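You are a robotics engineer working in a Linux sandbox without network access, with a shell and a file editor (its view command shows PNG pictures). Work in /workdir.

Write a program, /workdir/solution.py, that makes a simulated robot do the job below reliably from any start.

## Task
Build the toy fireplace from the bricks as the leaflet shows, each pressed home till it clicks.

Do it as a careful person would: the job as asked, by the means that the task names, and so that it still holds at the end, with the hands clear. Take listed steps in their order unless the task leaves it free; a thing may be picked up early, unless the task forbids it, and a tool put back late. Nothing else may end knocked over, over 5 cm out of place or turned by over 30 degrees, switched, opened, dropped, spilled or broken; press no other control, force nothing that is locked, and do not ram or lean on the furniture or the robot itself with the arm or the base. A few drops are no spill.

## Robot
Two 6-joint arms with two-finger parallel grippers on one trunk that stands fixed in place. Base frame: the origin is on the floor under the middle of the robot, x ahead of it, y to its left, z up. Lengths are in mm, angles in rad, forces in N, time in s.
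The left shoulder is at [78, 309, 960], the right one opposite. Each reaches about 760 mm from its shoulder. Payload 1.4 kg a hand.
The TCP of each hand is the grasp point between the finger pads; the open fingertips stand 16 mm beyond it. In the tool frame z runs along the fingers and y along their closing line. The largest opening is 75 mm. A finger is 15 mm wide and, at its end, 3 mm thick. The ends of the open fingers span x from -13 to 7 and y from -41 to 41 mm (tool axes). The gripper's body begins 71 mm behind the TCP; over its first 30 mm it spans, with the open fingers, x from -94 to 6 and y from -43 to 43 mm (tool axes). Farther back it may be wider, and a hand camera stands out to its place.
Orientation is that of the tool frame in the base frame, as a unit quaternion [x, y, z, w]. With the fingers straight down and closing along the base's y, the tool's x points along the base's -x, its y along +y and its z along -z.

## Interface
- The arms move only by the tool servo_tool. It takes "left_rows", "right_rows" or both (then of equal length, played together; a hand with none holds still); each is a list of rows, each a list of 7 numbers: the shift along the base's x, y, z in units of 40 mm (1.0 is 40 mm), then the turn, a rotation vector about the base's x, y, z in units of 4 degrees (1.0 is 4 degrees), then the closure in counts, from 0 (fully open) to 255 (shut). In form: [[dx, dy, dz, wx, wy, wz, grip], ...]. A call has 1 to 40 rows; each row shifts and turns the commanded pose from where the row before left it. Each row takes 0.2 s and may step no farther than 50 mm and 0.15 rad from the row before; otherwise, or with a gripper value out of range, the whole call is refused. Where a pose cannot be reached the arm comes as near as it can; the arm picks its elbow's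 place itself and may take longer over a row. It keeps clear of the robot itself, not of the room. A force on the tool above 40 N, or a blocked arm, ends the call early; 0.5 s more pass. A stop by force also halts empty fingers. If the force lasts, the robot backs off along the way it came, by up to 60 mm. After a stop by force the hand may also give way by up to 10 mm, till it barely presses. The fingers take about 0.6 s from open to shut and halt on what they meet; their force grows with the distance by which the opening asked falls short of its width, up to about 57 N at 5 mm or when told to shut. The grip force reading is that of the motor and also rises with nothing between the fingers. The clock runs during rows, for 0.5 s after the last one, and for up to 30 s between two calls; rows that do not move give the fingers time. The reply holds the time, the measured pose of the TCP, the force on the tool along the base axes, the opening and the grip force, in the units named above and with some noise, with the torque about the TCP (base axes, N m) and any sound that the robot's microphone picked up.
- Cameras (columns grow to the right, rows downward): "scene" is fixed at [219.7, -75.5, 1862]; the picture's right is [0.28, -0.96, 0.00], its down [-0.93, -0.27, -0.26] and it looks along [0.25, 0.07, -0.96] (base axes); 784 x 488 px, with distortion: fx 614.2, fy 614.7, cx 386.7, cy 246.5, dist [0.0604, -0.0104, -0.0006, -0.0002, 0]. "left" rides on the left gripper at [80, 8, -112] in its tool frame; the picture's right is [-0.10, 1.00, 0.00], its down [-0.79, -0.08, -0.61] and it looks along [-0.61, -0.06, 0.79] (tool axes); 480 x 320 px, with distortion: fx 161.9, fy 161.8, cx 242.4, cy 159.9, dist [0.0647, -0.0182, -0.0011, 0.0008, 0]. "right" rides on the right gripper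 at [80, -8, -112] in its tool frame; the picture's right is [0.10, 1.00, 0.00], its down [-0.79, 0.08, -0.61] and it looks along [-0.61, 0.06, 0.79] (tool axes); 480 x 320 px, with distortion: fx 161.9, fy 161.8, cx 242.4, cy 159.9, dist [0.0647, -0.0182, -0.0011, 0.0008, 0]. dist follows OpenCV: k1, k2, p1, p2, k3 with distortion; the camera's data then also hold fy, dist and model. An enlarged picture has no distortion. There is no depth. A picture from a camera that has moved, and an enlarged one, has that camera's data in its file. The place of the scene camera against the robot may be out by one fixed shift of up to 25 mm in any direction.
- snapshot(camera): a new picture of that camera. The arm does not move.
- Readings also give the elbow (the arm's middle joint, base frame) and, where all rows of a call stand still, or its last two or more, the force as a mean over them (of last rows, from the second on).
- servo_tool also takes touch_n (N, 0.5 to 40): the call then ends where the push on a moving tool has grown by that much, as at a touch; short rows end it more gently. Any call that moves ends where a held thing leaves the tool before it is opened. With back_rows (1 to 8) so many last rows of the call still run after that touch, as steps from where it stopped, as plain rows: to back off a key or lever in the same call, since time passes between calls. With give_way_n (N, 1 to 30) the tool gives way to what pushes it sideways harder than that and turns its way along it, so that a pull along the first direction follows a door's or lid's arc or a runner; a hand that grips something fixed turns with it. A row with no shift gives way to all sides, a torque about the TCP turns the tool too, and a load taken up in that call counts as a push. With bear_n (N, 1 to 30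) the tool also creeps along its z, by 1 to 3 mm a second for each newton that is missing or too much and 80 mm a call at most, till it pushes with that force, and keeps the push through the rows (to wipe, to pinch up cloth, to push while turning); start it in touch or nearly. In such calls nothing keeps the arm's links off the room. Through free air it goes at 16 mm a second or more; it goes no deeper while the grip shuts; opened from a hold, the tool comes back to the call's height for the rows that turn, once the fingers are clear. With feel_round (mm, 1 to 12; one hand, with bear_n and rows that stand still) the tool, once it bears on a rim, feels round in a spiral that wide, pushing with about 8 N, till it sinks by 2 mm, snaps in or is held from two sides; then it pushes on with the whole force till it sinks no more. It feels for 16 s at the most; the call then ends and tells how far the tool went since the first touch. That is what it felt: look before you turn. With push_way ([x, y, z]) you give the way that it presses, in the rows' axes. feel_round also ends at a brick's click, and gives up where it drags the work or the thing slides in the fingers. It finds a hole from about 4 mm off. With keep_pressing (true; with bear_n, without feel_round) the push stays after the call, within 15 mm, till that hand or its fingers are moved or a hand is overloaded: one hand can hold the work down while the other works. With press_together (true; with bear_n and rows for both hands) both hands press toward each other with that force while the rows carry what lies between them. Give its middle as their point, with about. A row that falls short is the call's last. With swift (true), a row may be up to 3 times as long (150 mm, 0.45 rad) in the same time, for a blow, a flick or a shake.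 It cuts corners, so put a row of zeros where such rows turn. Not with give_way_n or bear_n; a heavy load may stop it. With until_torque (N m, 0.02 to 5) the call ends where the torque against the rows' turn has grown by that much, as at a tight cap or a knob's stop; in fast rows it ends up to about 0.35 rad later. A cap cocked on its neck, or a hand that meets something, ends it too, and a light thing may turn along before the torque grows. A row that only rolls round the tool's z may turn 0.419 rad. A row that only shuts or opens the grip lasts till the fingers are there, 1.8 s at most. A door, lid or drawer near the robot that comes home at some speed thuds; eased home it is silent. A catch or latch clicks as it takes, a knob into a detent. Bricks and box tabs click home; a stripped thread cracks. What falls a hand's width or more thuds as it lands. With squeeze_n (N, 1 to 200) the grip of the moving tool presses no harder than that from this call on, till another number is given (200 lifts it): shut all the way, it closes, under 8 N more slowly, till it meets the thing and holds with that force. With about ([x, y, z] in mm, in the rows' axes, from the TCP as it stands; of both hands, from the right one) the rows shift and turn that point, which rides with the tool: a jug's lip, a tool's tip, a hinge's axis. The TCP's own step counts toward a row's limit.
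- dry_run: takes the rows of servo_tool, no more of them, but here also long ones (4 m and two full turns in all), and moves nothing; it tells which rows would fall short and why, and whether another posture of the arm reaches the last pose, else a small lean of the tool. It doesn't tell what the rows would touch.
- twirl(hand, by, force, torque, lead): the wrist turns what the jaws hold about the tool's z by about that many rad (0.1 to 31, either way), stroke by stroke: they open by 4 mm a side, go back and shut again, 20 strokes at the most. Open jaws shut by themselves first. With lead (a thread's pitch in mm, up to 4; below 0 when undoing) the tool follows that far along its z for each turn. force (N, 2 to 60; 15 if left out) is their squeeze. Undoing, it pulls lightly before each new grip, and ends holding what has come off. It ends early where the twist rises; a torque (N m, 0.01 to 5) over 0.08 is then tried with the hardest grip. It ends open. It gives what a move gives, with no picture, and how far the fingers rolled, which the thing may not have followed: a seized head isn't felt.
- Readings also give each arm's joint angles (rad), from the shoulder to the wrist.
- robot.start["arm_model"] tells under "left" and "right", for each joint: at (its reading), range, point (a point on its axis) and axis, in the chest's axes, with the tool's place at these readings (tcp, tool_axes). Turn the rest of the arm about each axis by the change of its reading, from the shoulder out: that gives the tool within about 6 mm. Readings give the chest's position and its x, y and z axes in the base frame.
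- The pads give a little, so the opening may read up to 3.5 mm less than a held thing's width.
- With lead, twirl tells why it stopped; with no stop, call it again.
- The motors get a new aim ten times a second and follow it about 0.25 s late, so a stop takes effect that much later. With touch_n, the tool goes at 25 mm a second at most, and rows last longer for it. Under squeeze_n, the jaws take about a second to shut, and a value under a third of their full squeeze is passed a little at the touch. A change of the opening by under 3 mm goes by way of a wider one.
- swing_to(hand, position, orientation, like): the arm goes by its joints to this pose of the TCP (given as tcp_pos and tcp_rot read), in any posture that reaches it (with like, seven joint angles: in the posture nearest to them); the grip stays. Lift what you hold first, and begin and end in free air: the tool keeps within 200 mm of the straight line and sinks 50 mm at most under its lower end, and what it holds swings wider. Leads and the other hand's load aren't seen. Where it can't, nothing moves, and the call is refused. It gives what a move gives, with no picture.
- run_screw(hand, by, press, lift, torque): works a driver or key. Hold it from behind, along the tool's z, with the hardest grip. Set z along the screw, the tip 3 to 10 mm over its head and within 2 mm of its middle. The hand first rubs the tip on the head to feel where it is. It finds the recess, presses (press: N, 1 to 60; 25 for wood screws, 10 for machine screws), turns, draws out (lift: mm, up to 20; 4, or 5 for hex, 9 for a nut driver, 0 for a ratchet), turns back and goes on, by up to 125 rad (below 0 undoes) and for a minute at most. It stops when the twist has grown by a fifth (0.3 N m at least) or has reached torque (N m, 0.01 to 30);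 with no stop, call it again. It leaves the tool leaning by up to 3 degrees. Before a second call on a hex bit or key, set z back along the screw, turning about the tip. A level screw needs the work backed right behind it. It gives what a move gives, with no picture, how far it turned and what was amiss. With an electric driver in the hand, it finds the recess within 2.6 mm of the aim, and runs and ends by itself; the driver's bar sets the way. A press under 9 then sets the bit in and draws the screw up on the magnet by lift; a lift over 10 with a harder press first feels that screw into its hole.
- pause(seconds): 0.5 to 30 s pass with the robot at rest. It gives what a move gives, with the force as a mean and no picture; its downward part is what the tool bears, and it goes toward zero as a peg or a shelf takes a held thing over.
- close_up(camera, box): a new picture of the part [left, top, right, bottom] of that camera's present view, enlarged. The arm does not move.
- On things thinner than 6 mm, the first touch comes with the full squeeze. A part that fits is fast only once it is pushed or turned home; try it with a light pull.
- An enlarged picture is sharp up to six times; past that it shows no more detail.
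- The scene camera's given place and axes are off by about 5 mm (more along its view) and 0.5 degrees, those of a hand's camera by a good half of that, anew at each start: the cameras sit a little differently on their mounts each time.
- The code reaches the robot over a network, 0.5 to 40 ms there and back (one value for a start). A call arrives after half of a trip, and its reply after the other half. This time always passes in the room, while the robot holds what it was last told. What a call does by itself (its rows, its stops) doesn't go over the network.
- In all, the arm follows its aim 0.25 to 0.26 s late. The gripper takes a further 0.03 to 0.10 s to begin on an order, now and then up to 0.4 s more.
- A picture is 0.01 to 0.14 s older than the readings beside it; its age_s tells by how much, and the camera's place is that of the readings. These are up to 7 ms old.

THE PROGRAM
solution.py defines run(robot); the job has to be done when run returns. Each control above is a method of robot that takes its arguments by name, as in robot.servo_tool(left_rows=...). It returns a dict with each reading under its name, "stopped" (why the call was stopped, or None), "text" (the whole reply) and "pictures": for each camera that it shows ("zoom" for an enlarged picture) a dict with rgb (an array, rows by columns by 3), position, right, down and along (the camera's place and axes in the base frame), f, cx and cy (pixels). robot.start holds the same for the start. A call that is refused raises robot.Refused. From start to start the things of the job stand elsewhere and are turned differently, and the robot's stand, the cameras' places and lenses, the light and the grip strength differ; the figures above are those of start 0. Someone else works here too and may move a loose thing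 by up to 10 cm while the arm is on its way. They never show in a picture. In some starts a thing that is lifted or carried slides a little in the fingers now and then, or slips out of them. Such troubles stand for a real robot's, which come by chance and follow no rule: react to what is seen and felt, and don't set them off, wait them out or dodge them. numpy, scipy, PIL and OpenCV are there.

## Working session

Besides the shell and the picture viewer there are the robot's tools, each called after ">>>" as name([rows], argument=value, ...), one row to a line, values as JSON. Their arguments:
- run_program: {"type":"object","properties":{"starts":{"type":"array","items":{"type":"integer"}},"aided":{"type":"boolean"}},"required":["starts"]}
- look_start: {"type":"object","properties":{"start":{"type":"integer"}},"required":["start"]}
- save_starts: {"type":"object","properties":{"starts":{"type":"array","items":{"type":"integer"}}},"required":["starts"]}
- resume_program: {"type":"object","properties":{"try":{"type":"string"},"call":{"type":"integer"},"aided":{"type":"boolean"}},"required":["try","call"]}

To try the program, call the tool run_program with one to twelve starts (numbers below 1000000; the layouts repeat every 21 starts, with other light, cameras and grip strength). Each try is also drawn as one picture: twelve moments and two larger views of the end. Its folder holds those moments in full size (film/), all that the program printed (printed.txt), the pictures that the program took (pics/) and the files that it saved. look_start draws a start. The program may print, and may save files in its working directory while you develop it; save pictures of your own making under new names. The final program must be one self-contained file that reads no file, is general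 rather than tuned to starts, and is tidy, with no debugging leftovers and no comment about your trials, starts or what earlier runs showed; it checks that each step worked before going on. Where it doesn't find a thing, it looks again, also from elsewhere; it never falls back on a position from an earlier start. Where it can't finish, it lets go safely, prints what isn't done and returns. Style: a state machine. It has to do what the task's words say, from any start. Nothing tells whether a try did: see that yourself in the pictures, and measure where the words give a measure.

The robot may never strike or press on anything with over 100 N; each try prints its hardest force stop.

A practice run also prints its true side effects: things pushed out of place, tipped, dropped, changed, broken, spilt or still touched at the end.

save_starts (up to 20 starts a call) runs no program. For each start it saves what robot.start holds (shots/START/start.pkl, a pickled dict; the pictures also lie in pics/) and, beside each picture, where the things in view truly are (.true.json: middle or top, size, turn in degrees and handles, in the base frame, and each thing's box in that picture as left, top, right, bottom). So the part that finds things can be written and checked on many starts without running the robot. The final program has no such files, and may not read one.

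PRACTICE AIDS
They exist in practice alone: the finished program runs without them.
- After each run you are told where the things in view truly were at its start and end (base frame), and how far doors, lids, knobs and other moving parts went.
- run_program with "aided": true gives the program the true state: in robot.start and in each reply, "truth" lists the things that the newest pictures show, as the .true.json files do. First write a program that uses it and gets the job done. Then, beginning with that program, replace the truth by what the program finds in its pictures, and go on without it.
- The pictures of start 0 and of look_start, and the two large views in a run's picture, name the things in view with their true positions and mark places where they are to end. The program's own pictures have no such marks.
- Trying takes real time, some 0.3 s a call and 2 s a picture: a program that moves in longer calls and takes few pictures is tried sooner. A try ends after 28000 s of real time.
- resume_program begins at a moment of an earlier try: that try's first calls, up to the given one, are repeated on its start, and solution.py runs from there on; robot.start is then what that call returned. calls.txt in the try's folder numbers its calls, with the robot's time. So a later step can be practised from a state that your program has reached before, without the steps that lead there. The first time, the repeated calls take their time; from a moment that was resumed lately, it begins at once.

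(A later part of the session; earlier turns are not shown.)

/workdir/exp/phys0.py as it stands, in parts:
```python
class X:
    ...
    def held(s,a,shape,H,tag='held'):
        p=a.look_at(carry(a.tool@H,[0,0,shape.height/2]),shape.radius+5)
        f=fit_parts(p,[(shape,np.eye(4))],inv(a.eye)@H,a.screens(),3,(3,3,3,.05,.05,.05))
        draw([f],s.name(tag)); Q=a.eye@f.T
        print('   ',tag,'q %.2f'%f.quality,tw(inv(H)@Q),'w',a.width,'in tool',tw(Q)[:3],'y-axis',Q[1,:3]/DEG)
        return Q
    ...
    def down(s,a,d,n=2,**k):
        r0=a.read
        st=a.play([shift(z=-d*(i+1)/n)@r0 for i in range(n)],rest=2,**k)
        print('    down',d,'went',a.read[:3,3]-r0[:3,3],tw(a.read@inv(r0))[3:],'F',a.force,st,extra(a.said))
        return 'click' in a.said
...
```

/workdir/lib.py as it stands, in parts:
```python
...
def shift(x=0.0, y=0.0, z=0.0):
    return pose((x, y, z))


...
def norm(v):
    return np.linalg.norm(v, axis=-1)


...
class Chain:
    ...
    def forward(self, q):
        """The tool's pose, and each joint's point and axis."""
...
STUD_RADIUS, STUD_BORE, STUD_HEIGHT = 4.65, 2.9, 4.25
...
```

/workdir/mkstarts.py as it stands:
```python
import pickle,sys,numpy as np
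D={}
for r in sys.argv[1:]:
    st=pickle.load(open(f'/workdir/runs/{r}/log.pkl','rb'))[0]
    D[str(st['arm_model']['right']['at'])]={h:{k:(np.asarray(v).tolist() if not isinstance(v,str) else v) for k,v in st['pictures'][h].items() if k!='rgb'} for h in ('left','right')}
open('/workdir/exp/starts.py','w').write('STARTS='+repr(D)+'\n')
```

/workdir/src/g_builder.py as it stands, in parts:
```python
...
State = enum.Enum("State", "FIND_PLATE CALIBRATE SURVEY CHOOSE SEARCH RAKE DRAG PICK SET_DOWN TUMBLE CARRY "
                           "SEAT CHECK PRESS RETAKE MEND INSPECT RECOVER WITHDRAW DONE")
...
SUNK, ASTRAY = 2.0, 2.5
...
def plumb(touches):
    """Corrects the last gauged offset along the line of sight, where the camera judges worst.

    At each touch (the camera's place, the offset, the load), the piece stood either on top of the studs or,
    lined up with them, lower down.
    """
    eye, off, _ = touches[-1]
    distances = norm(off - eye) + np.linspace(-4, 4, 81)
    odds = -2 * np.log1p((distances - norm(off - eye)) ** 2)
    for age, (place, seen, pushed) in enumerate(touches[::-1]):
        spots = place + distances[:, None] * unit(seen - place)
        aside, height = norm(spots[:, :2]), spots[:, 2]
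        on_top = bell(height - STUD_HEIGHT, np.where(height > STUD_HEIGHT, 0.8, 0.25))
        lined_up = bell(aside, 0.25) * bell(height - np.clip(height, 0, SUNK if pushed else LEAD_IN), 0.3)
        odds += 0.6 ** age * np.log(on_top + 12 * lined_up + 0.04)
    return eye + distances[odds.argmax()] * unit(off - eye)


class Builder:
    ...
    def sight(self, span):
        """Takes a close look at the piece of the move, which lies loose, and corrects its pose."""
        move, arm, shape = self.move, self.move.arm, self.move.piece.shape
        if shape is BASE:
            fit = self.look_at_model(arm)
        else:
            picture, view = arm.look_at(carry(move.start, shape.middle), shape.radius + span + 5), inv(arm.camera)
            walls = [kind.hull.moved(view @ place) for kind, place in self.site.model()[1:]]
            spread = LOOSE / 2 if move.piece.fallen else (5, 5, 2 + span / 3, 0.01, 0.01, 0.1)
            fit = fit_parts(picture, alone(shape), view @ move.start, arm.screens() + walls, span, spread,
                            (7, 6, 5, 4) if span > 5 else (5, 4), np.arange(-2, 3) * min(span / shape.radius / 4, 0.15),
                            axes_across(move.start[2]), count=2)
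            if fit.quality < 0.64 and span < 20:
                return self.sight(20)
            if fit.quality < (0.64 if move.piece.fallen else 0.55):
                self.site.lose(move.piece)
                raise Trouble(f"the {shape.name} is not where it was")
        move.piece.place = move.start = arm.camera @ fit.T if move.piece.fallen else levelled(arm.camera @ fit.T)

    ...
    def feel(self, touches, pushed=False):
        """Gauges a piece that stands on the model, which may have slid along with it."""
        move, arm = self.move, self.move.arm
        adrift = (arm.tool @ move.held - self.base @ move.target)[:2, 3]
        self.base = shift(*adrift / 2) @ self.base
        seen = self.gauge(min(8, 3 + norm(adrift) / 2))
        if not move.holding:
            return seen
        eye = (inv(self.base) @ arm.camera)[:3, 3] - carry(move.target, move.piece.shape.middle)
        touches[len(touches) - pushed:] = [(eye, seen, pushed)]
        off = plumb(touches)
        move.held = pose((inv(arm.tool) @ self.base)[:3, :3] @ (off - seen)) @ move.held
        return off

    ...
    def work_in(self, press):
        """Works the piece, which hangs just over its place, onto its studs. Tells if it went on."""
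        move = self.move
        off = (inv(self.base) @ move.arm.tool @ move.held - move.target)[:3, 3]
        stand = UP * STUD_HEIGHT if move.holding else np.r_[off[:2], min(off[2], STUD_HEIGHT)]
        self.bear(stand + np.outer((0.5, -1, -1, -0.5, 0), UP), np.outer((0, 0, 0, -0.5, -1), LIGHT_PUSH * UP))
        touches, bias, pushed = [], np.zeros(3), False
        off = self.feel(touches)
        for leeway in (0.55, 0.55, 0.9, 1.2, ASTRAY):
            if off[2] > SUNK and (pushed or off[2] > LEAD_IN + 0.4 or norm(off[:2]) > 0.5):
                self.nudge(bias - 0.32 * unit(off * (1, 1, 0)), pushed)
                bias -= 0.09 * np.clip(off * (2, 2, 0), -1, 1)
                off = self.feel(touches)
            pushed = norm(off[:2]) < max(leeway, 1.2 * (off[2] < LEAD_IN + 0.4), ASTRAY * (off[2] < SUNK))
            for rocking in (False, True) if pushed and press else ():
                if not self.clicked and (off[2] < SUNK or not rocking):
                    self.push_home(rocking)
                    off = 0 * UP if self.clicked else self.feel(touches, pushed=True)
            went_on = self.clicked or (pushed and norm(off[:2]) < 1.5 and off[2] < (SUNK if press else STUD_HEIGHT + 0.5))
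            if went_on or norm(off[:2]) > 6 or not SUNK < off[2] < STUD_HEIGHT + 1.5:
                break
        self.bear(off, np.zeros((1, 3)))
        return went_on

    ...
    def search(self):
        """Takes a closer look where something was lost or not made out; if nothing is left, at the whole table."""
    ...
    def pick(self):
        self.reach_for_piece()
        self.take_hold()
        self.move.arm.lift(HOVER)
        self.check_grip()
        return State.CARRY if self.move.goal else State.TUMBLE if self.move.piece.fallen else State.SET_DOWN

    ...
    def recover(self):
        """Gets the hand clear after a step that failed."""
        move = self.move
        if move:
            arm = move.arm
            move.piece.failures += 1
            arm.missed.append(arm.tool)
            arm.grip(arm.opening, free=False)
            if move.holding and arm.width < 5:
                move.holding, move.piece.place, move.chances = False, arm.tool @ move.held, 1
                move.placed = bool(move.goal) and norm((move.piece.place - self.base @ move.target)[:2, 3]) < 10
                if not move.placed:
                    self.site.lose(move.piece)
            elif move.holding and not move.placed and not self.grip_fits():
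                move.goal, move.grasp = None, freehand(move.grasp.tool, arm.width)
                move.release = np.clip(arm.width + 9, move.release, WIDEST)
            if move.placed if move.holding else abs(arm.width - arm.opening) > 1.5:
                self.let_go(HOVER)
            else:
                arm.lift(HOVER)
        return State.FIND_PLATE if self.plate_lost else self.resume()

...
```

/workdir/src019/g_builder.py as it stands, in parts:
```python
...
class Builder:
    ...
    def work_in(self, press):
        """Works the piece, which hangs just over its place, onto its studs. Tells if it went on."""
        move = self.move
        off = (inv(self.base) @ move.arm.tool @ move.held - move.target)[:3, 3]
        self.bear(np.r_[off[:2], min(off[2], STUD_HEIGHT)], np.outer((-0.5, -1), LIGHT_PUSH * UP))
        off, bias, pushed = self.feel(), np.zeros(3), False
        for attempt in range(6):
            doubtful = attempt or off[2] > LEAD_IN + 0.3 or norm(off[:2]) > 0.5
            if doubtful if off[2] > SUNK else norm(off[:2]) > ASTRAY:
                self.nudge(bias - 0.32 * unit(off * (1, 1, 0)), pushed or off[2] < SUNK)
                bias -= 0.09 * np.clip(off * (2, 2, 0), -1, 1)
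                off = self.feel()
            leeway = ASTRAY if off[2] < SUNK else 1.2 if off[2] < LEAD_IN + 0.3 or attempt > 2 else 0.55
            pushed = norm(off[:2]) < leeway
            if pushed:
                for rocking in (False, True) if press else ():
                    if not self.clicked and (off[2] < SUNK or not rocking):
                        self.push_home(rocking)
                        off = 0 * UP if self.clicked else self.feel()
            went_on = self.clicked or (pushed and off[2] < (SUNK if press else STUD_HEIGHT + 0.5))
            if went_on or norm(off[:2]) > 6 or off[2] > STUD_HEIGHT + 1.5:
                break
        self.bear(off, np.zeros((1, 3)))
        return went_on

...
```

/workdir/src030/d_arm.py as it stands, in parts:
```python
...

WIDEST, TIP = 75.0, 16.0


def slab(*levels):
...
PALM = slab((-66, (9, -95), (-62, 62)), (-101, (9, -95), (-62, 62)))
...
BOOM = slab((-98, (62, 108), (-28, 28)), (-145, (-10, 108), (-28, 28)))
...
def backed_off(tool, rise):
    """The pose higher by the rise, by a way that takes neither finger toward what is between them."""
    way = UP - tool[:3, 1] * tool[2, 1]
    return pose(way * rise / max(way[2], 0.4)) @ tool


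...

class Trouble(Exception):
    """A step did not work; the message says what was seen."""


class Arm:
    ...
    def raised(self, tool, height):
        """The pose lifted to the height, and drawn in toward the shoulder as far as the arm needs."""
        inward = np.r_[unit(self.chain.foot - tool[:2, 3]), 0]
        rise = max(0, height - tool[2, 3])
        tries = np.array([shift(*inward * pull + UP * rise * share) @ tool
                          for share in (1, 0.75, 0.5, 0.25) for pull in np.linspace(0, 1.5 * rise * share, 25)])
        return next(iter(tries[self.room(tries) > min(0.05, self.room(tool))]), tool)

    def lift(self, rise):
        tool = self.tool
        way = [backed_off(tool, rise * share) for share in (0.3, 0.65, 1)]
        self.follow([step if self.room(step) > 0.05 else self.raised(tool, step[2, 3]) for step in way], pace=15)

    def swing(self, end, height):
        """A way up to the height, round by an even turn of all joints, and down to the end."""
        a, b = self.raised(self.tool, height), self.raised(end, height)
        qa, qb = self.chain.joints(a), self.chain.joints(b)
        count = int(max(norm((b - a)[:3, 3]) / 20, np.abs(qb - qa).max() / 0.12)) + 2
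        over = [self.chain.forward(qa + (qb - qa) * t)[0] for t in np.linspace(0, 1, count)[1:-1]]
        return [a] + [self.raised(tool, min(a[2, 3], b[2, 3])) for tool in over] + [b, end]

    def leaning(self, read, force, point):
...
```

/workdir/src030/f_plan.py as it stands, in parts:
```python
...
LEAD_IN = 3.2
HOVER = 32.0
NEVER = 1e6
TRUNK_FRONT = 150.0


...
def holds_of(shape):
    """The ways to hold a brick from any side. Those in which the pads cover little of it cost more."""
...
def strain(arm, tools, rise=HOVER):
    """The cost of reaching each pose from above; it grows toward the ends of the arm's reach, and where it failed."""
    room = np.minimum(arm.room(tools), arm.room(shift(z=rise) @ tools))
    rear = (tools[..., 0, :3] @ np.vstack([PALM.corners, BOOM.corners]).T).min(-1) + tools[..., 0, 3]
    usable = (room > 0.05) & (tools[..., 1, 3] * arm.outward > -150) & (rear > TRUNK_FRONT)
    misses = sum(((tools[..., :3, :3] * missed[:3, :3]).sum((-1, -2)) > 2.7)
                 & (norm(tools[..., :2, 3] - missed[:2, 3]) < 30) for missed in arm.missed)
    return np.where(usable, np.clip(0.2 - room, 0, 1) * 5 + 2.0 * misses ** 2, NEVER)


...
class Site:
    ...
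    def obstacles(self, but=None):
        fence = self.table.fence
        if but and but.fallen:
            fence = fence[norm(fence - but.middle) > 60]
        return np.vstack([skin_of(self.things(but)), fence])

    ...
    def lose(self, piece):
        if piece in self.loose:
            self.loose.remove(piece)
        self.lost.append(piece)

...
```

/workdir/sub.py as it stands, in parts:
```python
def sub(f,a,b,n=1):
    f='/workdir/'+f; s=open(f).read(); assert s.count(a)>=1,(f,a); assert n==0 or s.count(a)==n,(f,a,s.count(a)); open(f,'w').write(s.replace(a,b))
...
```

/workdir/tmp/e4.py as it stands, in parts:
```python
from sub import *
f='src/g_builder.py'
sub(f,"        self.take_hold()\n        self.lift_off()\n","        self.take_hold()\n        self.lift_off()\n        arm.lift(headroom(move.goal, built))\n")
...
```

```bash
cd /workdir && sed -n 330,560p src/f_plan.py; grep -h "out of reach" runs/0[12]*/log.txt runs/030*/log.txt | sed -e 's/.*(row [0-9]*: //' -e 's/; short.*//' | sort | uniq -c; grep -l "out of reach" runs/0*/log.txt
```

```text
    def shut_off(self, piece):
        """Whether no hand will get at the piece when its turn comes, should the model creep a little toward it."""
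        site = self.when_needed(piece.shape)
        site.plate = Piece(BASE, shift(*12 * unit((piece.middle - self.plate.middle)[:2])) @ self.plate.place)
        return not site.at_hand(piece)

    def free_spots(self, piece, keep_out=None):
        """Places on the table with room for the piece, and a cost for how cramped each is."""
        spots = self.table.places((self.table.inset > piece.shape.radius + 14)
                                  & (np.indices(self.table.top.shape) % 8 == 0).all(0))
        spots = spots[np.min([norm(spots[:, :2] - arm.chain.foot) for arm in self.arms], 0) < 570]
        points = self.obstacles(piece) if keep_out is None else np.vstack([self.obstacles(), keep_out])
        berth = cKDTree(points[:, :2]).query(spots[:, :2])[0] - piece.shape.radius
        return spots[berth > 14], np.clip(45 - berth[berth > 14], 0, None) / 30

    def reach_map(self, shape, spots):
        """For each arm and grasp, the cost of reaching the shape at each spot, twin and yaw; and those poses."""
        poses = at_spots(spots, np.arange(24) * 15 * DEG).reshape(len(spots), len(shape.twins), -1, 4, 4)
        plain = {}
        for arm, grasp in itertools.product(self.arms, grasps_of(shape)):
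            if (arm, grasp.spin, grasp.tilt) not in plain:
                cost = strain(arm, poses @ grasp.tool)
                plain[arm, grasp.spin, grasp.tilt] = np.where(cost < 0.4, 2 * cost, NEVER)
        return {(arm, grasp): plain[arm, grasp.spin, grasp.tilt]
                for arm in self.arms for grasp in grasps_of(shape)}, poses

    def set_down(self, piece, onward=None, keep_out=None):
        """The cheapest move that puts the piece down where it can be taken on; its cost comes first."""
        spots, cramped = self.free_spots(piece, keep_out)
        if piece.fallen or not len(spots):
            return NEVER, None
        reach, poses = self.reach_map(piece.shape, spots)
        ahead = self.when_needed(piece.shape)
        points = np.vstack([self.obstacles(piece), skin_of(ahead.model())])
        detour = (2.5 + cramped + norm(spots - piece.middle) / 500 + norm(spots - self.plate.middle) / 500)[:, None]

        def posed(hold, spot, yaw):
            place = poses[spot, reach[hold][spot, :, yaw].argmin(), yaw]
            there, tool = Piece(piece.shape, place), place @ hold[1].tool
            if (clearance(tool, (hold[1].width, hold[1].width + 18), points, self.table.level) > 7
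                    and ahead.in_sight(there, tool) and not self.shut_off(there)):
                return place
            return None

        for _ in range(2):
            takers = [hold for hold, cost in (onward or {}).items() if cost < NEVER]
            later = np.array([reach[hold].min(1) + hold[1].cost + onward[hold] for hold in takers] or [0 * detour])
            totals = {hold: cost.min(1) + later.min(0) + detour for hold, cost in reach.items()}
            onward = {hold: total.min() for hold, total in totals.items()}
            for cost, move in itertools.islice(self.picks([piece], onward), 8):
                total = totals[move.arm, move.grasp]
                for spot, yaw in zip(*np.unravel_index(np.argsort(total, axis=None)[:80], total.shape)):
                    if total[spot, yaw] >= NEVER:
                        break
                    move.target = posed((move.arm, move.grasp), spot, yaw)
                    if move.target is not None and (
                            not takers or posed(takers[later[:, spot, yaw].argmin()], spot, yaw) is not None):
                        return cost, move
        return NEVER, None

    def resting_place(self, move):
        """Where the hand can easily put the piece down, the way it holds it; None if there is no such place."""
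        (spots, cramped), points = self.free_spots(move.piece), self.obstacles(move.piece)
        places = at_spots(spots, np.arange(12) * 30 * DEG) @ move.attitude
        tools = places @ inv(move.held)
        cramped += np.abs(norm(spots[:, :2] - move.arm.chain.foot) - 420) / 200 + 40 / self.table.inset[self.table.cells(spots)]
        costs = strain(move.arm, tools) + cramped[:, None] + self.dice.uniform(0, 1, 12)
        for index in zip(*np.unravel_index(np.argsort(costs, axis=None)[:200], costs.shape)):
            if costs[index] < NEVER and clearance(tools[index], (move.grasp.width, move.release), points, -NEVER) > 5:
                return places[index]
        return None

    def righting(self, piece):
        """The move that leaves a fallen brick nearest to upright, or else at a handier place; None if it cannot be held."""
        start = min(piece.place @ piece.shape.twins, key=lambda twin: abs(twin[2, 1]))
        points, level, options = self.obstacles(piece), self.table.level, []
        for grasp in holds_of(piece.shape):
            tool = start @ grasp.tool
            if tool[2, 2] > -0.6 or abs(tool[2, 1]) > 0.65:
                continue
            opening = first_of(width for width in np.minimum(grasp.width + np.array([18, 10]), WIDEST)
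                               if lowest(tool, hand_corners(width)) > level + 1
                               and clearance(tool, (grasp.width, width), points, level) > 1.5)
            for arm in self.arms if opening else ():
                cost = strain(arm, np.array([tool, backed_off(tool, HOVER)]), 0).sum() + grasp.cost + 3 * abs(tool[2, 1])
                cost += blindness(piece.shape, start, tool, self.things(piece)) + (opening < grasp.width + 11)
                for later, attitude in releases_of(piece.shape, grasp) if cost < NEVER else ():
                    move = Move(arm, piece, grasp, start, opening, None, min(grasp.width + 12, WIDEST))
                    move.held, move.attitude = inv(grasp.tool), attitude
                    options.append((cost + later, move))
        for _, move in sorted(options, key=lambda option: option[0]):
            move.target = self.resting_place(move)
            if move.target is not None:
                return move
        return None

    def fetch(self, goal):
        """The next move on the cheapest way of a loose brick to the goal; None if there is none."""
        pieces, ends, onward = self.loose_for(goal), {}, {}
        for (grasp, place, release, cost), arm in itertools.product(fittings(goal, frozenset(self.built)), self.arms):
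            cost = cost + strain(arm, self.plate.place @ place @ grasp.tool, headroom(goal, self.built))
            if cost < onward.get((arm, grasp), NEVER):
                onward[arm, grasp], ends[arm, grasp] = cost, (place, release, goal)
        best = next(self.picks(pieces, onward), (NEVER, None))
        if best[1]:
            best[1].target, best[1].release, best[1].goal = ends[best[1].arm, best[1].grasp]
        if onward and best[0] > min(onward.values()) + 3.5:
            best = min([best] + [self.set_down(piece, onward) for piece in pieces], key=lambda item: item[0])
        return best[1]

    def in_the_way(self, piece, target):
        """The outline that a piece sweeps on its slide to the target, and the other pieces within it."""
        way = [between(piece.place, target, t) for t in np.linspace(0, 1, 9)]
        swept = Solid(np.vstack([carry(place, piece.shape.corners) + rise * UP for place in way[1:] for rise in (-99, 99)]))
        blockers = [other for other in self.loose + [self.plate]
                    if other is not piece and swept.gap(carry(other.place, other.shape.skin)).min() < 7]
        return skin_of([(piece.shape, place) for place in way]), blockers

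    def better_place(self, away_from=None):
        """The move that slides the base plate to where the rest is cheapest to build; its cost comes first."""
        base, grid = self.plate.place, np.arange(-200, 201, 20)
        spots = base[:3, 3] + np.array([(x, y, 0) for x in grid for y in grid])
        if away_from:
            spots = spots[norm(spots - away_from.middle) > norm(base[:3, 3] - away_from.middle) + 35]
        spots = spots[np.min([norm(spots[:, :2] - arm.chain.foot) for arm in self.arms], 0) < 540]
        yaws = np.arange(-45, 46, 15) * DEG
        targets = at_spots(spots, yaw_of(base) + yaws).reshape(-1, 4, 4)
        costs = (4 + norm(spots - base[:3, 3])[:, None] / 40 + np.abs(yaws) * 3).ravel()
        corners = np.array([carry(target, BASE.corners) for target in targets])
        keep = self.table.inset[self.table.cells(corners)].min(1) > 18
        targets, costs = targets[keep], costs[keep]
        if not len(targets):
            return NEVER, None
        costs = costs + np.min([self.outlook(targets @ twin)[0] for twin in BASE.twins[:1 if self.built else 2]], 0)
        chosen = [k for k in np.argsort(costs)[:150] if costs[k] < NEVER]
        ranked = sorted((costs[k] + 2.5 * len(self.in_the_way(self.plate, targets[k])[1]), k) for k in chosen)
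        points = np.vstack([self.obstacles(self.plate), skin_of(self.model()[1:])])
        grips = [grasp for grasp in STUD_GRIPS if clearance(base @ grasp.tool, (30,), points, self.table.level) > 4]
        tools, own = np.array([grasp.tool for grasp in grips]), np.array([grasp.cost for grasp in grips])
        for cost, k in ranked if grips else ():
            reach = np.array([strain(arm, base @ tools) + strain(arm, targets[k] @ tools) + own for arm in self.arms])
            if reach.min() < NEVER:
                arm, grip = np.unravel_index(reach.argmin(), reach.shape)
                return cost, Move(self.arms[arm], self.plate, grips[grip], base, 28.2, targets[k], 29.0)
        return NEVER, None

    def raking(self, piece):
        """The next move toward drawing a piece nearer under the closed fingertips; None if there is none."""
        options, points, rest = [], self.obstacles(piece), copy.copy(self)
        rest.loose = [other for other in self.loose if other is not piece]
        top = carry(piece.place, piece.shape.hull.corners)
        top = np.r_[top[top[:, 2] > top[:, 2].max() - 2, :2].mean(0), top[:, 2].max()]
        for arm, veer, share in itertools.product(self.arms, range(-60, 61, 20), (1, 0.5)):
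            out = top[:2] - arm.chain.foot
            facing = shift(*top) @ turn(z=np.arctan2(out[1], out[0]))
            pull = shift(*(facing @ turn(z=veer * DEG))[:3, 0] * -share * np.clip(norm(out) - 590, 50, 130))
            end, cost = pull @ piece.place, None
            for tilt, roll in itertools.product(range(20, 61, 5), (90, -90)):
                tool = facing @ shift(x=4) @ turn(y=-tilt * DEG) @ turn(z=roll * DEG) @ FINGERS_DOWN @ shift(z=-TIP)
                way = np.array([between(tool, pull @ tool, t) for t in (0, 0.5, 1)])
                own = strain(arm, way[::2], 20).sum() + tilt / 15
                if own < NEVER and min(clearance(shift(z=4) @ T, (0,), points, self.table.level) for T in way) > 3:
                    if cost is None:
                        blockers = self.in_the_way(piece, end)[1]
                        cost = NEVER * (self.plate in blockers) + 3 * len(blockers) + abs(veer) / 40 + 3 * (1 - share)
                        cost += 2 * (not rest.at_hand(Piece(piece.shape, end)))
                    grasp = freehand(inv(piece.place) @ tool, 0)
                    own += cost + 5 * (not self.in_sight(piece, tool))
                    options.append((own, Move(arm, piece, grasp, piece.place, 0, end, 0)))
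        best = [move for cost, move in sorted(options, key=lambda option: option[0])[:3] if cost < NEVER]
        return first_of(map(self.cleared, best))

    def pressing(self, move, tried):
        """The arm, and the pose of its fingertips, with which to push the piece home: on its high side if it is cocked."""
        points, options = skin_of(parts_of(self.built)), []
        high = unit(move.cocked) * min(150 * norm(move.cocked), 12)
        for arm, (grasp, point) in itertools.product(self.arms, presses_of(move.goal.shape)):
            tool = self.plate.place @ move.target @ grasp.tool
            cost = strain(arm, tool, headroom(move.goal, self.built)) + grasp.cost + 2 * (arm is not move.arm)
            cost += norm(point[:2] - high) / 3 + 1.5 * tried.count(grasp)
            if cost < NEVER and clearance(move.target @ grasp.tool, (grasp.width,), points, 0) > 2:
                cost += blindness(move.goal.shape, move.target, move.target @ grasp.tool, parts_of(self.built))
                options.append((cost + 0.3 * norm(to_twist(inv(arm.tool) @ tool)[3:]), arm, grasp))
        if not options:
            raise Trouble(f"no fingertip gets onto the {move.goal.shape.name}")
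        return min(options, key=lambda option: option[0])[1:]

    def cleared(self, slide):
        """The slide if its way is free, else a move that takes a brick out of its way."""
        swept, blockers = self.in_the_way(slide.piece, slide.target)
        return self.set_down(blockers[0], keep_out=swept)[1] if blockers else slide

    def bring_in(self, piece):
        """A move that helps to get at a piece that no hand can take up: it is raked, or the base plate makes room."""
        move = self.raking(piece)
        if move is None and norm(piece.middle - self.plate.middle) < 200:
            slide = self.better_place(away_from=piece)[1]
            return slide and self.cleared(slide)
        return move

    def make_room(self):
        """A move that takes a brick off the part of the table where one arm hands over to the other."""
        spots = self.table.places(self.table.inset > 40)
        middle = spots[np.max([norm(spots[:, :2] - arm.chain.foot) for arm in self.arms], 0).argmin()]
        zone = spots[norm(spots - middle) < 90]
        crowd = sorted(self.loose, key=lambda piece: norm(piece.middle - middle))
        return first_of(self.set_down(piece, keep_out=zone)[1] for piece in crowd if norm(piece.middle - middle) < 100)

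    def next_move(self):
        """What to do next toward the leaflet's next brick; None if nothing helps."""
        fallen = [piece for piece in self.loose if piece.fallen]
        move = first_of(map(self.righting, fallen)) or first_of(map(self.bring_in, fallen))
        if move:
            return move
        if not self.built:
            ways = self.plate.place @ BASE.twins
            self.plate.place = ways[np.argmin(self.outlook(ways)[0] - ways[:, 0, 1])]
        (cost,), goal = self.outlook(self.plate.place[None])
        if cost > (NEVER if self.built else 10):
            better, slide = self.better_place()
            move = self.cleared(slide) if better < cost else None
            if move:
                return move
        hemmed_in = (piece for piece in self.loose if not piece.fallen and self.shut_off(piece))
        return (first_of(self.set_down(piece)[1] or self.bring_in(piece) for piece in hemmed_in)
                or self.fetch(goal)
                or first_of(self.bring_in(piece) for piece in self.loose_for(goal) if not self.at_hand(piece))
                or self.make_room())
      3 joint 6 at its end (1 is at the shoulder)
      7 the arm can't take that pose from this posture
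     16 the arm would meet the robot's body
runs/015_start8/log.txt
runs/016_start16/log.txt
runs/017_start7/log.txt
runs/019_start14/log.txt
runs/022_start29/log.txt
runs/022_start4/log.txt
runs/030_start46/log.txt
```

```bash
cd /workdir && for r in 016_start16 017_start7 019_start14 022_start29 022_start4; do echo == $r; grep -B2 -A2 "out of reach" runs/$r/log.txt | sed -e 's/right hand out of reach, approached as far as the arm can//' -e 's/left hand out of reach, approached as far as the arm can//' | cut -c1-190 | head -14; done; sed -n 95,162p src/a_base.py
```

```text
== 016_start16
===== 16 yellow round brick right spin 0 tilt -20 [-1.5 0.0 9.9] [547 -9 150] GOAL
    828 sight [0.81] [0.6 -1.1 32.1 0.0 -0.5 -16.3] z -3.4
    play 829 right [': row 3 (row 3: joint 6 at its end (1 is at the shoulder); short by 6.0 mm and 0.122 rad)']
829 PICK -> None
!! PICK: the right arm fell short
--
    886 sight [0.75] [1.7 -0.6 16.7 0.3 -0.2 -7.0] z -2.6
    888 sight [0.76] [0.7 -0.2 17.6 0.2 -0.1 -7.0] z -2.1
    play 889 left [': row 4 (row 4: joint 6 at its end (1 is at the shoulder); short by 4.0 mm and 0.035 rad)']
889 PICK -> None
!! PICK: the left arm fell short
--
    897 sight [0.77] [3.6 1.1 20.4 -0.7 0.1 0.6] z -3.0
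    899 sight [0.75] [2.3 1.5 19.3 -0.3 -0.1 6.1] z -2.6
== 017_start7
    447 model [0.82] [510.8 110.5 740.9] -108.2
    447 sight  [-0.1 0.7 1.2 0.1 0.3 -0.2] z 0.3
    play 451 left [": row 1 (row 1: the arm can't take that pose from this posture; short by 0.0 mm and 0.07 rad)"]
451 DRAG -> None
!! DRAG: the left arm fell short
== 019_start14
!! SEAT: the black 1x4 brick does not go onto its studs
315 RECOVER -> SET_DOWN
    play 316 right [": row 18 (row 18: the arm can't take that pose from this posture; short by 14.0 mm and 0.105 rad)"]
316 SET_DOWN -> None
!! SET_DOWN: the right arm fell short
318 RECOVER -> SET_DOWN
    play 319 right [": row 3 (row 3: the arm can't take that pose from this posture; short by 18.0 mm and 0.035 rad)"]
319 SET_DOWN -> None
!! SET_DOWN: the right arm fell short
321 RECOVER -> SET_DOWN
    play 322 right [": row 3 (row 3: the arm can't take that pose from this posture; short by 16.0 mm and 0.052 rad)"]
322 SET_DOWN -> None
!! SET_DOWN: the right arm fell short
324 RECOVER -> SET_DOWN
== 022_start29
    223 sight [0.79] [0.1 0.7 21.0 0.0 -0.0 0.2] z 0.4
    225 sight [0.83] [-0.2 0.7 -0.2 -0.0 0.0 0.3] z 0.2
    play 228 right [": row 8 (row 8: the arm would meet the robot's body; short by 3.0 mm and 0.07 rad)"]
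skip the right arm fell short
    233 sight [0.68] [1.0 0.7 34.9 0.0 0.1 0.3] z -1.1
== 022_start4
    160 sight [0.80] [0.9 -0.5 18.1 -0.1 -0.1 0.1] z 0.7
    162 sight [0.79] [0.8 0.2 -0.1 -0.1 -0.1 0.1] z 1.1
    play 165 right [": row 6 (row 6: the arm would meet the robot's body; short by 1.0 mm and 0.122 rad)"]
skip the right arm fell short
    170 sight [0.91] [-0.3 -0.7 34.1 -0.2 -0.0 -0.3] z 0.4
def first_of(options):
    return next(filter(None, options), None)


FINGERS_DOWN = turn(y=np.pi)


# ---------------------------------------------------------------- kinematics

class Chain:
    """The six joints of one arm: a turret, three parallel hinges and a two-joint wrist."""

    def __init__(self, model, chest):
        used = [i for i, axis in enumerate(model["axis"]) if norm(np.array(axis)) > 0.5]
        self.at = np.array(model["at"])[used]
        self.limits = np.array(model["range"])[used]
        self.points = carry(chest, np.array(model["point"])[used])
        self.axes = unit(np.array(model["axis"])[used] @ chest[:3, :3].T)
        self.tool = chest @ pose(model["tcp"], Rotation.from_matrix(np.array(model["tool_axes"]).T).as_matrix())
        p, a = self.points, self.axes
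        self.foot = p[0, :2]
        self.wrist = carry(inv(self.tool), p[4] + a[4] * dot(p[5] - p[4], a[4]))
        self.shoulder = np.array([norm(p[1, :2] - self.foot), p[1, 2]])
        self.upper, self.fore = norm(p[2] - p[1]), norm(p[3] - p[2])
        self.drop = norm(np.cross(p[3] - p[4], a[4]))
        out = unit(np.r_[p[3, :2] - self.foot, 0])
        side = np.cross(UP, out)
        self.signs = np.sign(dot(a, np.array([UP, side, side, side, out, self.tool[:3, 2]])))
        self.zero = self.at - self.signs * self._angles(self.tool[None])[0][0]

    def _angles(self, T):
        wrist = T[:, :3, :3] @ self.wrist + T[:, :3, 3]
        flat = wrist[:, :2] - self.foot
        out = np.c_[unit(flat), np.zeros(len(T))]
        side = np.cross(UP, out)
        z = T[:, :3, 2]
        pitch = np.arctan2(-dot(z, out), -z[:, 2])
        fifth = out * np.cos(pitch)[:, None] - UP * np.sin(pitch)[:, None]
        r = norm(flat) + self.drop * np.sin(pitch) - self.shoulder[0]
        h = wrist[:, 2] + self.drop * np.cos(pitch) - self.shoulder[1]
        span = np.hypot(r, h)
        elbow = np.arccos(np.clip((span ** 2 - self.upper ** 2 - self.fore ** 2)
                                  / (2 * self.upper * self.fore), -1, 1))
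        lift = np.arctan2(r, h) - np.arctan2(self.fore * np.sin(elbow), self.upper + self.fore * np.cos(elbow))
        roll = np.arctan2(dot(T[:, :3, 1], fifth), -dot(T[:, :3, 0], fifth))
        angles = np.c_[np.arctan2(flat[:, 1], flat[:, 0]), lift, elbow, pitch - lift - elbow,
                       np.arcsin(np.clip(dot(z, side), -1, 1)), roll]
        return angles, self.upper + self.fore - span

    def joints(self, T):
        return self.zero + self.signs * self._angles(T[None])[0][0]

    def room(self, poses, offsets=0, reserve=2):
        """For each tool pose, the least distance of a joint from its end (rad); below 0 it is out of reach."""
        angles, slack = self._angles(np.reshape(poses, (-1, 4, 4)))
        q = self.zero + self.signs * angles - offsets
        ends = np.minimum(q - self.limits[:, 0], self.limits[:, 1] - q).min(1)
        return np.minimum(ends, (slack - reserve) / 100).reshape(np.shape(poses)[:-2])

    def forward(self, q):
        """The tool's pose, and each joint's point and axis."""
        T, points, axes = np.eye(4), [], []
        for p, a, angle in zip(self.points, self.axes, q - self.at):
            points.append(carry(T, p))
            axes.append(T[:3, :3] @ a)
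            T = T @ pose(p) @ turn(*(a * angle)) @ pose(-p)
        return T @ self.tool, np.array(points), np.array(axes)
```

```bash
cd /workdir && cat sub.py mkrestore.py; cat exp/cfg.py; cat exp/restore.py | cut -c1-200 | tail -40
```

```text
def sub(f,a,b,n=1):
    f='/workdir/'+f; s=open(f).read(); assert s.count(a)>=1,(f,a); assert n==0 or s.count(a)==n,(f,a,s.count(a)); open(f,'w').write(s.replace(a,b))
def between(f,a,b,new):
    f='/workdir/'+f; s=open(f).read(); i=s.index(a); j=s.index(b,i+1) if b else len(s); open(f,'w').write(s[:i]+new+s[j:])
# mkrestore.py run:call:mode ... ; mode done = current goal counts as built with one click short; mode held = piece in hand on its studs
from dev import *
import base64,zlib,re
D={}
for a in sys.argv[1:]:
    run,call,mode=a.split(':'); st,SN=snaps(run); n,S=[x for x in SN if x[0]<=int(call)][-1]; S=dict(S,mode=mode)
    for line in open(f'/workdir/runs/{run}/log.txt'):
        m=re.match(r'\s*(\d+) ',line)
        if m and int(m[1])>int(call): break
        h=re.match(r'===== (\d+) (.*) (left|right) spin (\S+) tilt (\S+) \[(.*?)\] \[(.*?)\]',line)
        if h: S['head']=h[2],h[3],int(h[4]),int(h[5]),np.array(h[6].split(),float),np.array(h[7].split(),float)
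        g=re.search(r'F \S+ \[(.*?)\] (\S+)',line)
        if g: v=np.array(g[1].split(),float); S['plate']=shift(v[0],v[1],S['level'])@turn(z=float(g[2])*DEG)
    D[str(st['arm_model']['right']['at'])]=S
os.system('cd /workdir; ./py mkstarts.py '+' '.join(a.split(':')[0] for a in sys.argv[1:]))
open('/workdir/exp/restore.py','w').write('import base64,zlib\nSTATES=pickle.loads(zlib.decompress(base64.b64decode(%r)))\n'%base64.b64encode(zlib.compress(pickle.dumps(D)))+'''
def main(b):
    S=STATES[str(REC.start['arm_model']['right']['at'])]
    for a in b.arms: a.errors,a.eye,a.table_colour,a.opening=S['arms'][a.side]; a.opening=a.width
    s=b.site=Site(b.arms,S['plate']); s.table.top=np.unpackbits(S['top']).reshape(s.table.top.shape); s.table.outline(S['plate'])
    s.built=[GOALS[k] for k in S['built']]; s.loose=[Piece(KINDS[k],p) for k,p in S['loose']]
    b.base,b.plate_lost=S['plate'],False; b.sounds+=['click']*len(s.built); b.latched_before=b.latched
    name,side,spin,tilt,tip,at=S['head']; arm=[a for a in b.arms if a.side==side][0]; b.out={arm}
    piece=min(s.loose,key=lambda p:norm(p.middle[:2]-at[:2])); sh=piece.shape
    goal=min([g for g in GOALS if g.shape is sh and g not in s.built],key=lambda g:norm((b.base@g.place-arm.tool)[:2,3])+g.place[2,3])
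    grasp=min([g for g in grasps_of(sh) if (g.spin,g.tilt)==(spin,tilt)],key=lambda g:norm(carry(g.tool,UP*TIP)-tip))
    target=nearest_twin(goal.place,inv(b.base)@arm.tool@inv(grasp.tool),sh.period)
    m=b.move=Move(arm,piece,grasp,piece.place,50,target,grasp.width+9,goal); m.placed=True; m.held=inv(grasp.tool)
    def first():
        b.find_plate=lambda: Builder.find_plate(b)
        if S['mode']=='held': arm.opening=0; m.holding=True; b.let_go(60); return State.CHECK
        if S['mode']=='slip': arm.opening=0; m.holding=True; m.placed=False; return State.RECOVER
        if S['mode']=='retake': m.chances=3; return State.RETAKE
        return b.tick_off()
    b.find_plate=first; n=len(s.built)+1
    def choose():
        if b.latched>=n: raise Stop
        return Builder.choose(b)
    b.choose=choose; CFG['calls']=330
    b.run()
CFG['main']=main
''')
CFG['limit']=19; CFG['calls']=1200; CFG['setbacks']=9
import base64,zlib
STATES=pickle.loads(zlib.decompress(base64.b64decode(b'eJztnX1g08Qbx9t1o0OEIiooKpkigogw3kGUq4CKTl7FV0BgsLHpgDE23rEBfuNFpyAWX/CFF/ENEFEQEJUEUVEBQeRNUIlORQRZBZQKpfklTdKlbe5ySbo3vO8fa3d3nz7PPfeSuzRJ6cT51

def main(b):
    S=STATES[str(REC.start['arm_model']['right']['at'])]
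    for a in b.arms: a.errors,a.eye,a.table_colour,a.opening=S['arms'][a.side]; a.opening=a.width
    s=b.site=Site(b.arms,S['plate']); s.table.top=np.unpackbits(S['top']).reshape(s.table.top.shape); s.table.outline(S['plate'])
    s.built=[GOALS[k] for k in S['built']]; s.loose=[Piece(KINDS[k],p) for k,p in S['loose']]
    b.base,b.plate_lost=S['plate'],False; b.sounds+=['click']*len(s.built); b.latched_before=b.latched
    name,side,spin,tilt,tip,at=S['head']; arm=[a for a in b.arms if a.side==side][0]; b.out={arm}
    piece=min(s.loose,key=lambda p:norm(p.middle[:2]-at[:2])); sh=piece.shape
    goal=min([g for g in GOALS if g.shape is sh and g not in s.built],key=lambda g:norm((b.base@g.place-arm.tool)[:2,3])+g.place[2,3])
    grasp=min([g for g in grasps_of(sh) if (g.spin,g.tilt)==(spin,tilt)],key=lambda g:norm(carry(g.tool,UP*TIP)-tip))
    target=nearest_twin(goal.place,inv(b.base)@arm.tool@inv(grasp.tool),sh.period)
    m=b.move=Move(arm,piece,grasp,piece.place,50,target,grasp.width+9,goal); m.placed=True; m.held=inv(grasp.tool)
    def first():
        b.find_plate=lambda: Builder.find_plate(b)
        if S['mode']=='held': arm.opening=0; m.holding=True; b.let_go(60); return State.CHECK
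        if S['mode']=='slip': arm.opening=0; m.holding=True; m.placed=False; return State.RECOVER
        if S['mode']=='retake': m.chances=3; return State.RETAKE
        return b.tick_off()
    b.find_plate=first; n=len(s.built)+1
    def choose():
        if b.latched>=n: raise Stop
        return Builder.choose(b)
    b.choose=choose; CFG['calls']=330
    b.run()
CFG['main']=main
```

```bash
cd /workdir && cat > tmp/e1.py <<'E'
from sub import *
g='src/g_builder.py'; d='src/d_arm.py'; f='src/f_plan.py'
sub(g,'''    At each touch (the camera's place, the offset, the load), the piece stood either on top of the studs or,
    lined up with them, lower down.
    """
    eye, off, _ = touches[-1]''','''    At each touch, the piece stood either on top of the studs or, lined up with them, lower down. A touch gives
    the camera's place, the offset seen, the greatest height of a piece that is lined up, and the odds that it is.
    """
    eye, off = touches[-1][:2]''')
sub(g,"for age, (place, seen, pushed) in","for age, (place, seen, ceiling, likely) in")
sub(g,"np.clip(height, 0, SUNK if pushed else LEAD_IN)","np.clip(height, 0, ceiling)")
sub(g,"on_top + 12 * lined_up","on_top + likely * lined_up")
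sub(g,'''        """Gauges a piece that stands on the model, which may have slid along with it."""''',
'''        """Gauges a piece that stands on the model, which may have slid along with it.

        A round brick has one socket: once that is over its stud, no push fails to make it click.
        """''')
sub(g,"        touches[len(touches) - pushed:] = [(eye, seen, pushed)]\n",
"""        if pushed:
            touches[-1] = eye, seen, SUNK, 12 * (move.piece.shape.sockets > 1)
        else:
            touches.append((eye, seen, LEAD_IN, 12))
""")
sub(g,'''            went_on = self.clicked or (pushed and norm(off[:2]) < 1.5 and off[2] < (SUNK if press else STUD_HEIGHT + 0.5))
''','''            stays = move.piece.shape.sockets > 1 and off[2] < (SUNK if press else STUD_HEIGHT + 0.5)
            went_on = self.clicked or (pushed and stays and norm(off[:2]) < 1.5)
''')
# recovery
sub(g,'''                move.release = np.clip(arm.width + 9, move.release, WIDEST)
''','''                move.release = np.clip(arm.width + 9, move.release, WIDEST)
            elif not move.holding and move.placed:
                move.chances //= 2
            elif not move.holding and arm.width < 5:
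                self.site.lose(move.piece)
''')
sub(g,'''            if fit.quality < 0.64 and span < 20:
''','''            if len(fit.outline) < 40:
                return None
            if fit.quality < 0.64 and span < 20:
''')
# trunk
sub(f,"TRUNK_FRONT = 150.0\n","")
sub(d,"WIDEST, TIP = 75.0, 16.0\n","WIDEST, TIP = 75.0, 16.0\nTRUNK_FRONT = 150.0\n")
sub(f,'''    rear = (tools[..., 0, :3] @ np.vstack([PALM.corners, BOOM.corners]).T).min(-1) + tools[..., 0, 3]
''','')
sub(f,"(rear > TRUNK_FRONT)","(intrusion(tools) == 0)")
sub(d,'''class Trouble(''','''def intrusion(tools):
    """How far the hand's body reaches into the space that is kept free before the robot's trunk."""
    rear = (tools[..., 0, :3] @ np.vstack([PALM.corners, BOOM.corners]).T).min(-1) + tools[..., 0, 3]
    return np.maximum(TRUNK_FRONT - rear, 0)


class Trouble(''')
sub(d,'''        tool = self.tool
        way = [backed_off''','''        tool = shift(x=intrusion(self.tool)) @ self.tool
        way = [backed_off''')
sub(d,'''        over = [self.chain.forward(qa + (qb - qa) * t)[0] for t in np.linspace(0, 1, count)[1:-1]]
        return [a] + [self.raised(tool, min(a[2, 3], b[2, 3])) for tool in over] + [b, end]
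''','''        way = [a]
        for t in np.linspace(0, 1, count)[1:-1]:
            tool = self.raised(self.chain.forward(qa + (qb - qa) * t)[0], min(a[2, 3], b[2, 3]))
            way.append(shift(x=max(0, intrusion(tool) - (1 - t) * intrusion(a) - t * intrusion(b))) @ tool)
        return way + [b, end]
''')
# righting: rolled grasps of round bricks
sub(f,'''        start = min(piece.place @ piece.shape.twins, key=lambda twin: abs(twin[2, 1]))
        points, level, options = self.obstacles(piece), self.table.level, []
        for grasp in holds_of(piece.shape):
''','''        starts = sorted(piece.place @ piece.shape.twins, key=lambda twin: abs(twin[2, 1]))
        points, level, options = self.obstacles(piece), self.table.level, []
        for start, grasp in itertools.product(starts[:len(starts) // 4 or 1], holds_of(piece.shape)):
''')
sub('mkrestore.py',"        if S['mode']=='retake'","""        if S['mode']=='carry': arm.opening=0; m.holding=True; m.placed=False; m.held=m.held@shift(*S.get('H',(0,0,0))); return State.CARRY
        if S['mode']=='choose': return State.CHOOSE
        if S['mode']=='check': return State.CHECK
        if S['mode']=='stuck': m.placed=False; return State.RECOVER
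        if S['mode']=='retake'""")
sub('mkrestore.py',"        if g: v=","""        hh=re.search(r' hand \\[.*?\\] \\[(.*?)\\]',line)
        if hh: S['H']=np.array(hh[1].split(),float)[:3]
        if g: v=""")
E
./py tmp/e1.py; sed -n 256,275p src/c_vision.py; ./py mkrestore.py 030_start37:714:carry 030_start47:748:carry 030_start46:150:choose && ./build.sh rec dbg cfg starts restore
```

```text
def fit_parts(picture, parts, T, screens, span, spread, reaches=(5, 4), turns=(0,), axes=(0, 1, 5), count=1):
    """Searches round the pose T, then refines the best finds; gives the one the picture bears out best."""
    outline = trace(picture, parts, T, screens)
    if len(outline) <= 20:
        return Fit(T, outline)
    if parts[0][0].form == "round":
        turns, spread = (0,), np.r_[spread[:5], 1e-4]
    step = max(1.5 * carry(T, outline.points)[:, 2].mean() / picture.f, span / 25)
    fits = []
    for start in outline.search(T, span, step, turns, axes, count) if span else [T]:
        guess = start
        for stage in (tuple(reaches) + (3,), (3, 2, 2, 1.5)):
            outline = trace(picture, parts, guess, screens)
            if len(outline) > 20:
                guess = outline.refine(guess, stage, spread, start)
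        fits.append(Fit(guess, outline))
    return best_of(fits)
```

```bash
cd /workdir && cat > tmp/e1.py <<'E'
from sub import *
g='src/g_builder.py'; d='src/d_arm.py'; f='src/f_plan.py'
sub(d,'''    def lift(self, rise):
        tool = shift(x=intrusion(self.tool)) @ self.tool
        way = [backed_off(tool, rise * share) for''','''    def lift(self, rise, ahead=0.0):
        tool = self.tool
        way = [shift(x=ahead * share) @ backed_off(tool, rise * share) for''')
sub(g,'''            else:
                arm.lift(HOVER)
        return State.FIND''','''            else:
                arm.lift(HOVER, 1.5 * intrusion(arm.tool))
        return State.FIND''')
E
./py tmp/e1.py; ./build.sh rec dbg cfg starts restore
```

```text
(no output)
```

>>> resume_program(try="030_start46", call=150)

```text
start 46: the program ran to its end; ended at 404 s after 109 calls; force stops 0; side effects: none; picture: runs/031_start46/film.png
truly, at the start (base frame, mm): green base plate middle [402.0, 6.0, 745.0], turned 176.0 degrees; black one-by-four brick middle [260.0, 360.0, 752.0], turned 132.0 degrees; black one-by-four brick middle [287.0, -416.0, 752.0], turned 55.0 degrees; orange two-by-two sloped brick middle [262.0, -335.0, 752.0], turned -6.0 degrees; beige two-by-three building plate middle [476.0, 154.0, 745.0], turned 92.0 degrees; beige two-by-three building plate middle [438.0, -117.0, 745.0], turned -73.0 degrees; red two-by-two brick middle [262.0, 171.0, 752.0], turned -134.0 degrees; red two-by-two brick middle [578.0, 263.0, 752.0], turned 104.0 degrees; red two-by-two brick middle [544.0, 363.0, 752.0], turned 102.0 degrees; red two-by-two brick middle [400.0, -246.0, 752.0], turned -154.0 degrees; white two-by-six arch brick middle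 [511.0, -244.0, 752.0], turned -171.0 degrees; white one-by-two brick middle [558.0, -74.0, 752.0], turned 167.0 degrees; white one-by-two brick middle [523.0, 220.0, 752.0], turned 51.0 degrees; brown two-by-four building plate middle [275.0, 432.0, 745.0], turned -11.0 degrees; brown two-by-four building plate middle [357.0, 225.0, 745.0], turned -61.0 degrees; grey two-by-two sloped brick middle [278.0, -68.0, 752.0], turned -97.0 degrees
truly, at the end (base frame, mm): green base plate middle [404.0, 5.0, 745.0], turned 176.0 degrees; black one-by-four brick middle [407.0, 45.0, 758.0], turned 176.0 degrees; black one-by-four brick middle [407.0, 45.0, 777.0], turned -4.0 degrees; orange two-by-two sloped brick middle [405.0, 21.0, 758.0], turned -94.0 degrees; beige two-by-three building plate middle [476.0, 154.0, 745.0], turned 92.0 degrees; beige two-by-three building plate middle [438.0, -117.0, 745.0], turned -73.0 degrees; red two-by-two brick middle [262.0, 171.0, 752.0], turned -134.0 degrees; red two-by-two brick middle [578.0, 263.0, 752.0], turned 104.0 degrees; red two-by-two brick middle [544.0, 363.0, 752.0], turned 102.0 degrees; red two-by-two brick middle [400.0, -246.0, 752.0], turned -154.0 degrees; white two-by-six arch brick middle [511.0, -244.0, 752.0], turned -171.0 degrees; white one-by-two brick middle [558.0, -74.0, 752.0], turned 167.0 degrees; white one-by-two brick middle [523.0, 220.0, 752.0], turned 51.0 degrees; brown two-by-four building plate middle [275.0, 432.0, 745.0], turned -11.0 degrees; brown two-by-four building plate middle [357.0, 225.0, 745.0], turned -61.0 degrees; grey two-by-two sloped brick middle [278.0, -68.0, 752.0], turned -97.0 degrees
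built 3 latched 3 finished False calls 109 real 264
```

>>> resume_program(try="030_start47", call=748)

```text
start 47: the program ran to its end; ended at 1170 s after 17 calls; force stops 0; side effects: none; picture: runs/032_start47/film.png
truly, at the start (base frame, mm): green base plate middle [546.0, -180.0, 745.0], turned 179.0 degrees; black one-by-four brick middle [512.0, -26.0, 752.0], turned -137.0 degrees; black one-by-four brick middle [655.0, -325.0, 752.0], turned -157.0 degrees; orange two-by-two sloped brick middle [368.0, -305.0, 752.0], turned -64.0 degrees; beige two-by-three building plate middle [577.0, 155.0, 745.0], turned 118.0 degrees; beige two-by-three building plate middle [428.0, -44.0, 745.0], turned -31.0 degrees; red two-by-two brick middle [594.0, -85.0, 752.0], turned 62.0 degrees; red two-by-two brick middle [632.0, 59.0, 752.0], turned -13.0 degrees; red two-by-two brick middle [440.0, 269.0, 752.0], turned 121.0 degrees; red two-by-two brick middle [507.0, -277.0, 752.0], turned 15.0 degrees; white two-by-six arch brick middle [575.0, -443.0, 752.0], turned 61.0 degrees; white one-by-two brick middle [659.0, -271.0, 752.0], turned -131.0 degrees; white one-by-two brick middle [474.0, 67.0, 752.0], turned -30.0 degrees; brown two-by-four building plate middle [455.0, 143.0, 745.0], turned -151.0 degrees; brown two-by-four building plate middle [631.0, 255.0, 745.0], turned 122.0 degrees; grey two-by-two sloped brick middle [421.0, -588.0, 752.0], turned -14.0 degrees
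truly, at the end (base frame, mm): green base plate middle [462.0, -199.0, 745.0], turned 177.0 degrees; black one-by-four brick middle [460.0, -239.0, 758.0], turned 177.0 degrees; black one-by-four brick middle [460.0, -239.0, 777.0], turned 177.0 degrees; orange two-by-two sloped brick middle [461.0, -215.0, 758.0], turned 87.0 degrees; beige two-by-three building plate middle [486.0, -184.0, 752.0], turned -3.0 degrees; beige two-by-three building plate middle [438.0, -182.0, 752.0], turned 177.0 degrees; red two-by-two brick middle [509.0, -217.0, 777.0], turned -93.0 degrees; red two-by-two brick middle [413.0, -213.0, 777.0], turned -93.0 degrees; red two-by-two brick middle [413.0, -213.0, 758.0], turned -93.0 degrees; red two-by-two brick middle [509.0, -217.0, 758.0], turned -3.0 degrees; white two-by-six arch brick middle [461.0, -215.0, 797.0], turned -3.0 degrees; white one-by-two brick middle [517.0, -218.0, 796.0], turned 87.0 degrees; white one-by-two brick middle [405.0, -212.0, 797.0], turned -93.0 degrees; brown two-by-four building plate middle [493.0, -217.0, 809.0], turned 177.0 degrees; brown two-by-four building plate middle [429.0, -214.0, 809.0], turned -3.0 degrees; grey two-by-two sloped brick middle [477.0, -216.0, 822.0], turned -3.0 degrees
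built 19 latched 19 finished False calls 17 real 34
```

>>> resume_program(try="030_start37", call=714)

```text
start 37: the program ran to its end; ended at 1154 s after 19 calls; force stops 0; side effects: none; picture: runs/033_start37/film.png
truly, at the start (base frame, mm): green base plate middle [664.0, -100.0, 745.0], turned 77.0 degrees; black one-by-four brick middle [483.0, -26.0, 752.0], turned -138.0 degrees; black one-by-four brick middle [539.0, -283.0, 752.0], turned 5.0 degrees; orange two-by-two sloped brick middle [663.0, -259.0, 752.0], turned -76.0 degrees; beige two-by-three building plate middle [430.0, 387.0, 745.0], turned -54.0 degrees; beige two-by-three building plate middle [455.0, -236.0, 745.0], turned 122.0 degrees; red two-by-two brick middle [621.0, 68.0, 752.0], turned -171.0 degrees; red two-by-two brick middle [600.0, 205.0, 752.0], turned 156.0 degrees; red two-by-two brick middle [627.0, 275.0, 752.0], turned -110.0 degrees; red two-by-two brick middle [724.0, -401.0, 752.0], turned 136.0 degrees; white two-by-six arch brick middle [449.0, -117.0, 752.0], turned 24.0 degrees; white one-by-two brick middle [470.0, -381.0, 752.0], turned 122.0 degrees; white one-by-two brick middle [450.0, 238.0, 752.0], turned 42.0 degrees; brown two-by-four building plate middle [528.0, 291.0, 745.0], turned 167.0 degrees; brown two-by-four building plate middle [503.0, 86.0, 745.0], turned -80.0 degrees; grey two-by-two sloped brick middle [533.0, -498.0, 752.0], turned 130.0 degrees
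truly, at the end (base frame, mm): green base plate middle [493.0, -137.0, 745.0], turned 123.0 degrees; black one-by-four brick middle [526.0, -115.0, 777.0], turned -57.0 degrees; black one-by-four brick middle [526.0, -115.0, 758.0], turned 123.0 degrees; orange two-by-two sloped brick middle [506.0, -128.0, 758.0], turned -147.0 degrees; beige two-by-three building plate middle [492.0, -166.0, 752.0], turned -57.0 degrees; beige two-by-three building plate middle [466.0, -125.0, 752.0], turned 123.0 degrees; red two-by-two brick middle [532.0, -169.0, 777.0], turned 33.0 degrees; red two-by-two brick middle [480.0, -88.0, 758.0], turned 123.0 degrees; red two-by-two brick middle [532.0, -169.0, 758.0], turned 123.0 degrees; red two-by-two brick middle [480.0, -88.0, 777.0], turned 123.0 degrees; white two-by-six arch brick middle [506.0, -128.0, 796.0], turned -57.0 degrees; white one-by-two brick middle [536.0, -175.0, 796.0], turned -147.0 degrees; white one-by-two brick middle [476.0, -81.0, 797.0], turned 33.0 degrees; brown two-by-four building plate middle [524.0, -155.0, 809.0], turned 123.0 degrees; brown two-by-four building plate middle [489.0, -101.0, 809.0], turned 123.0 degrees; grey two-by-two sloped brick middle [498.0, -115.0, 822.0], turned 123.0 degrees
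built 18 latched 18 finished False calls 19 real 49
```

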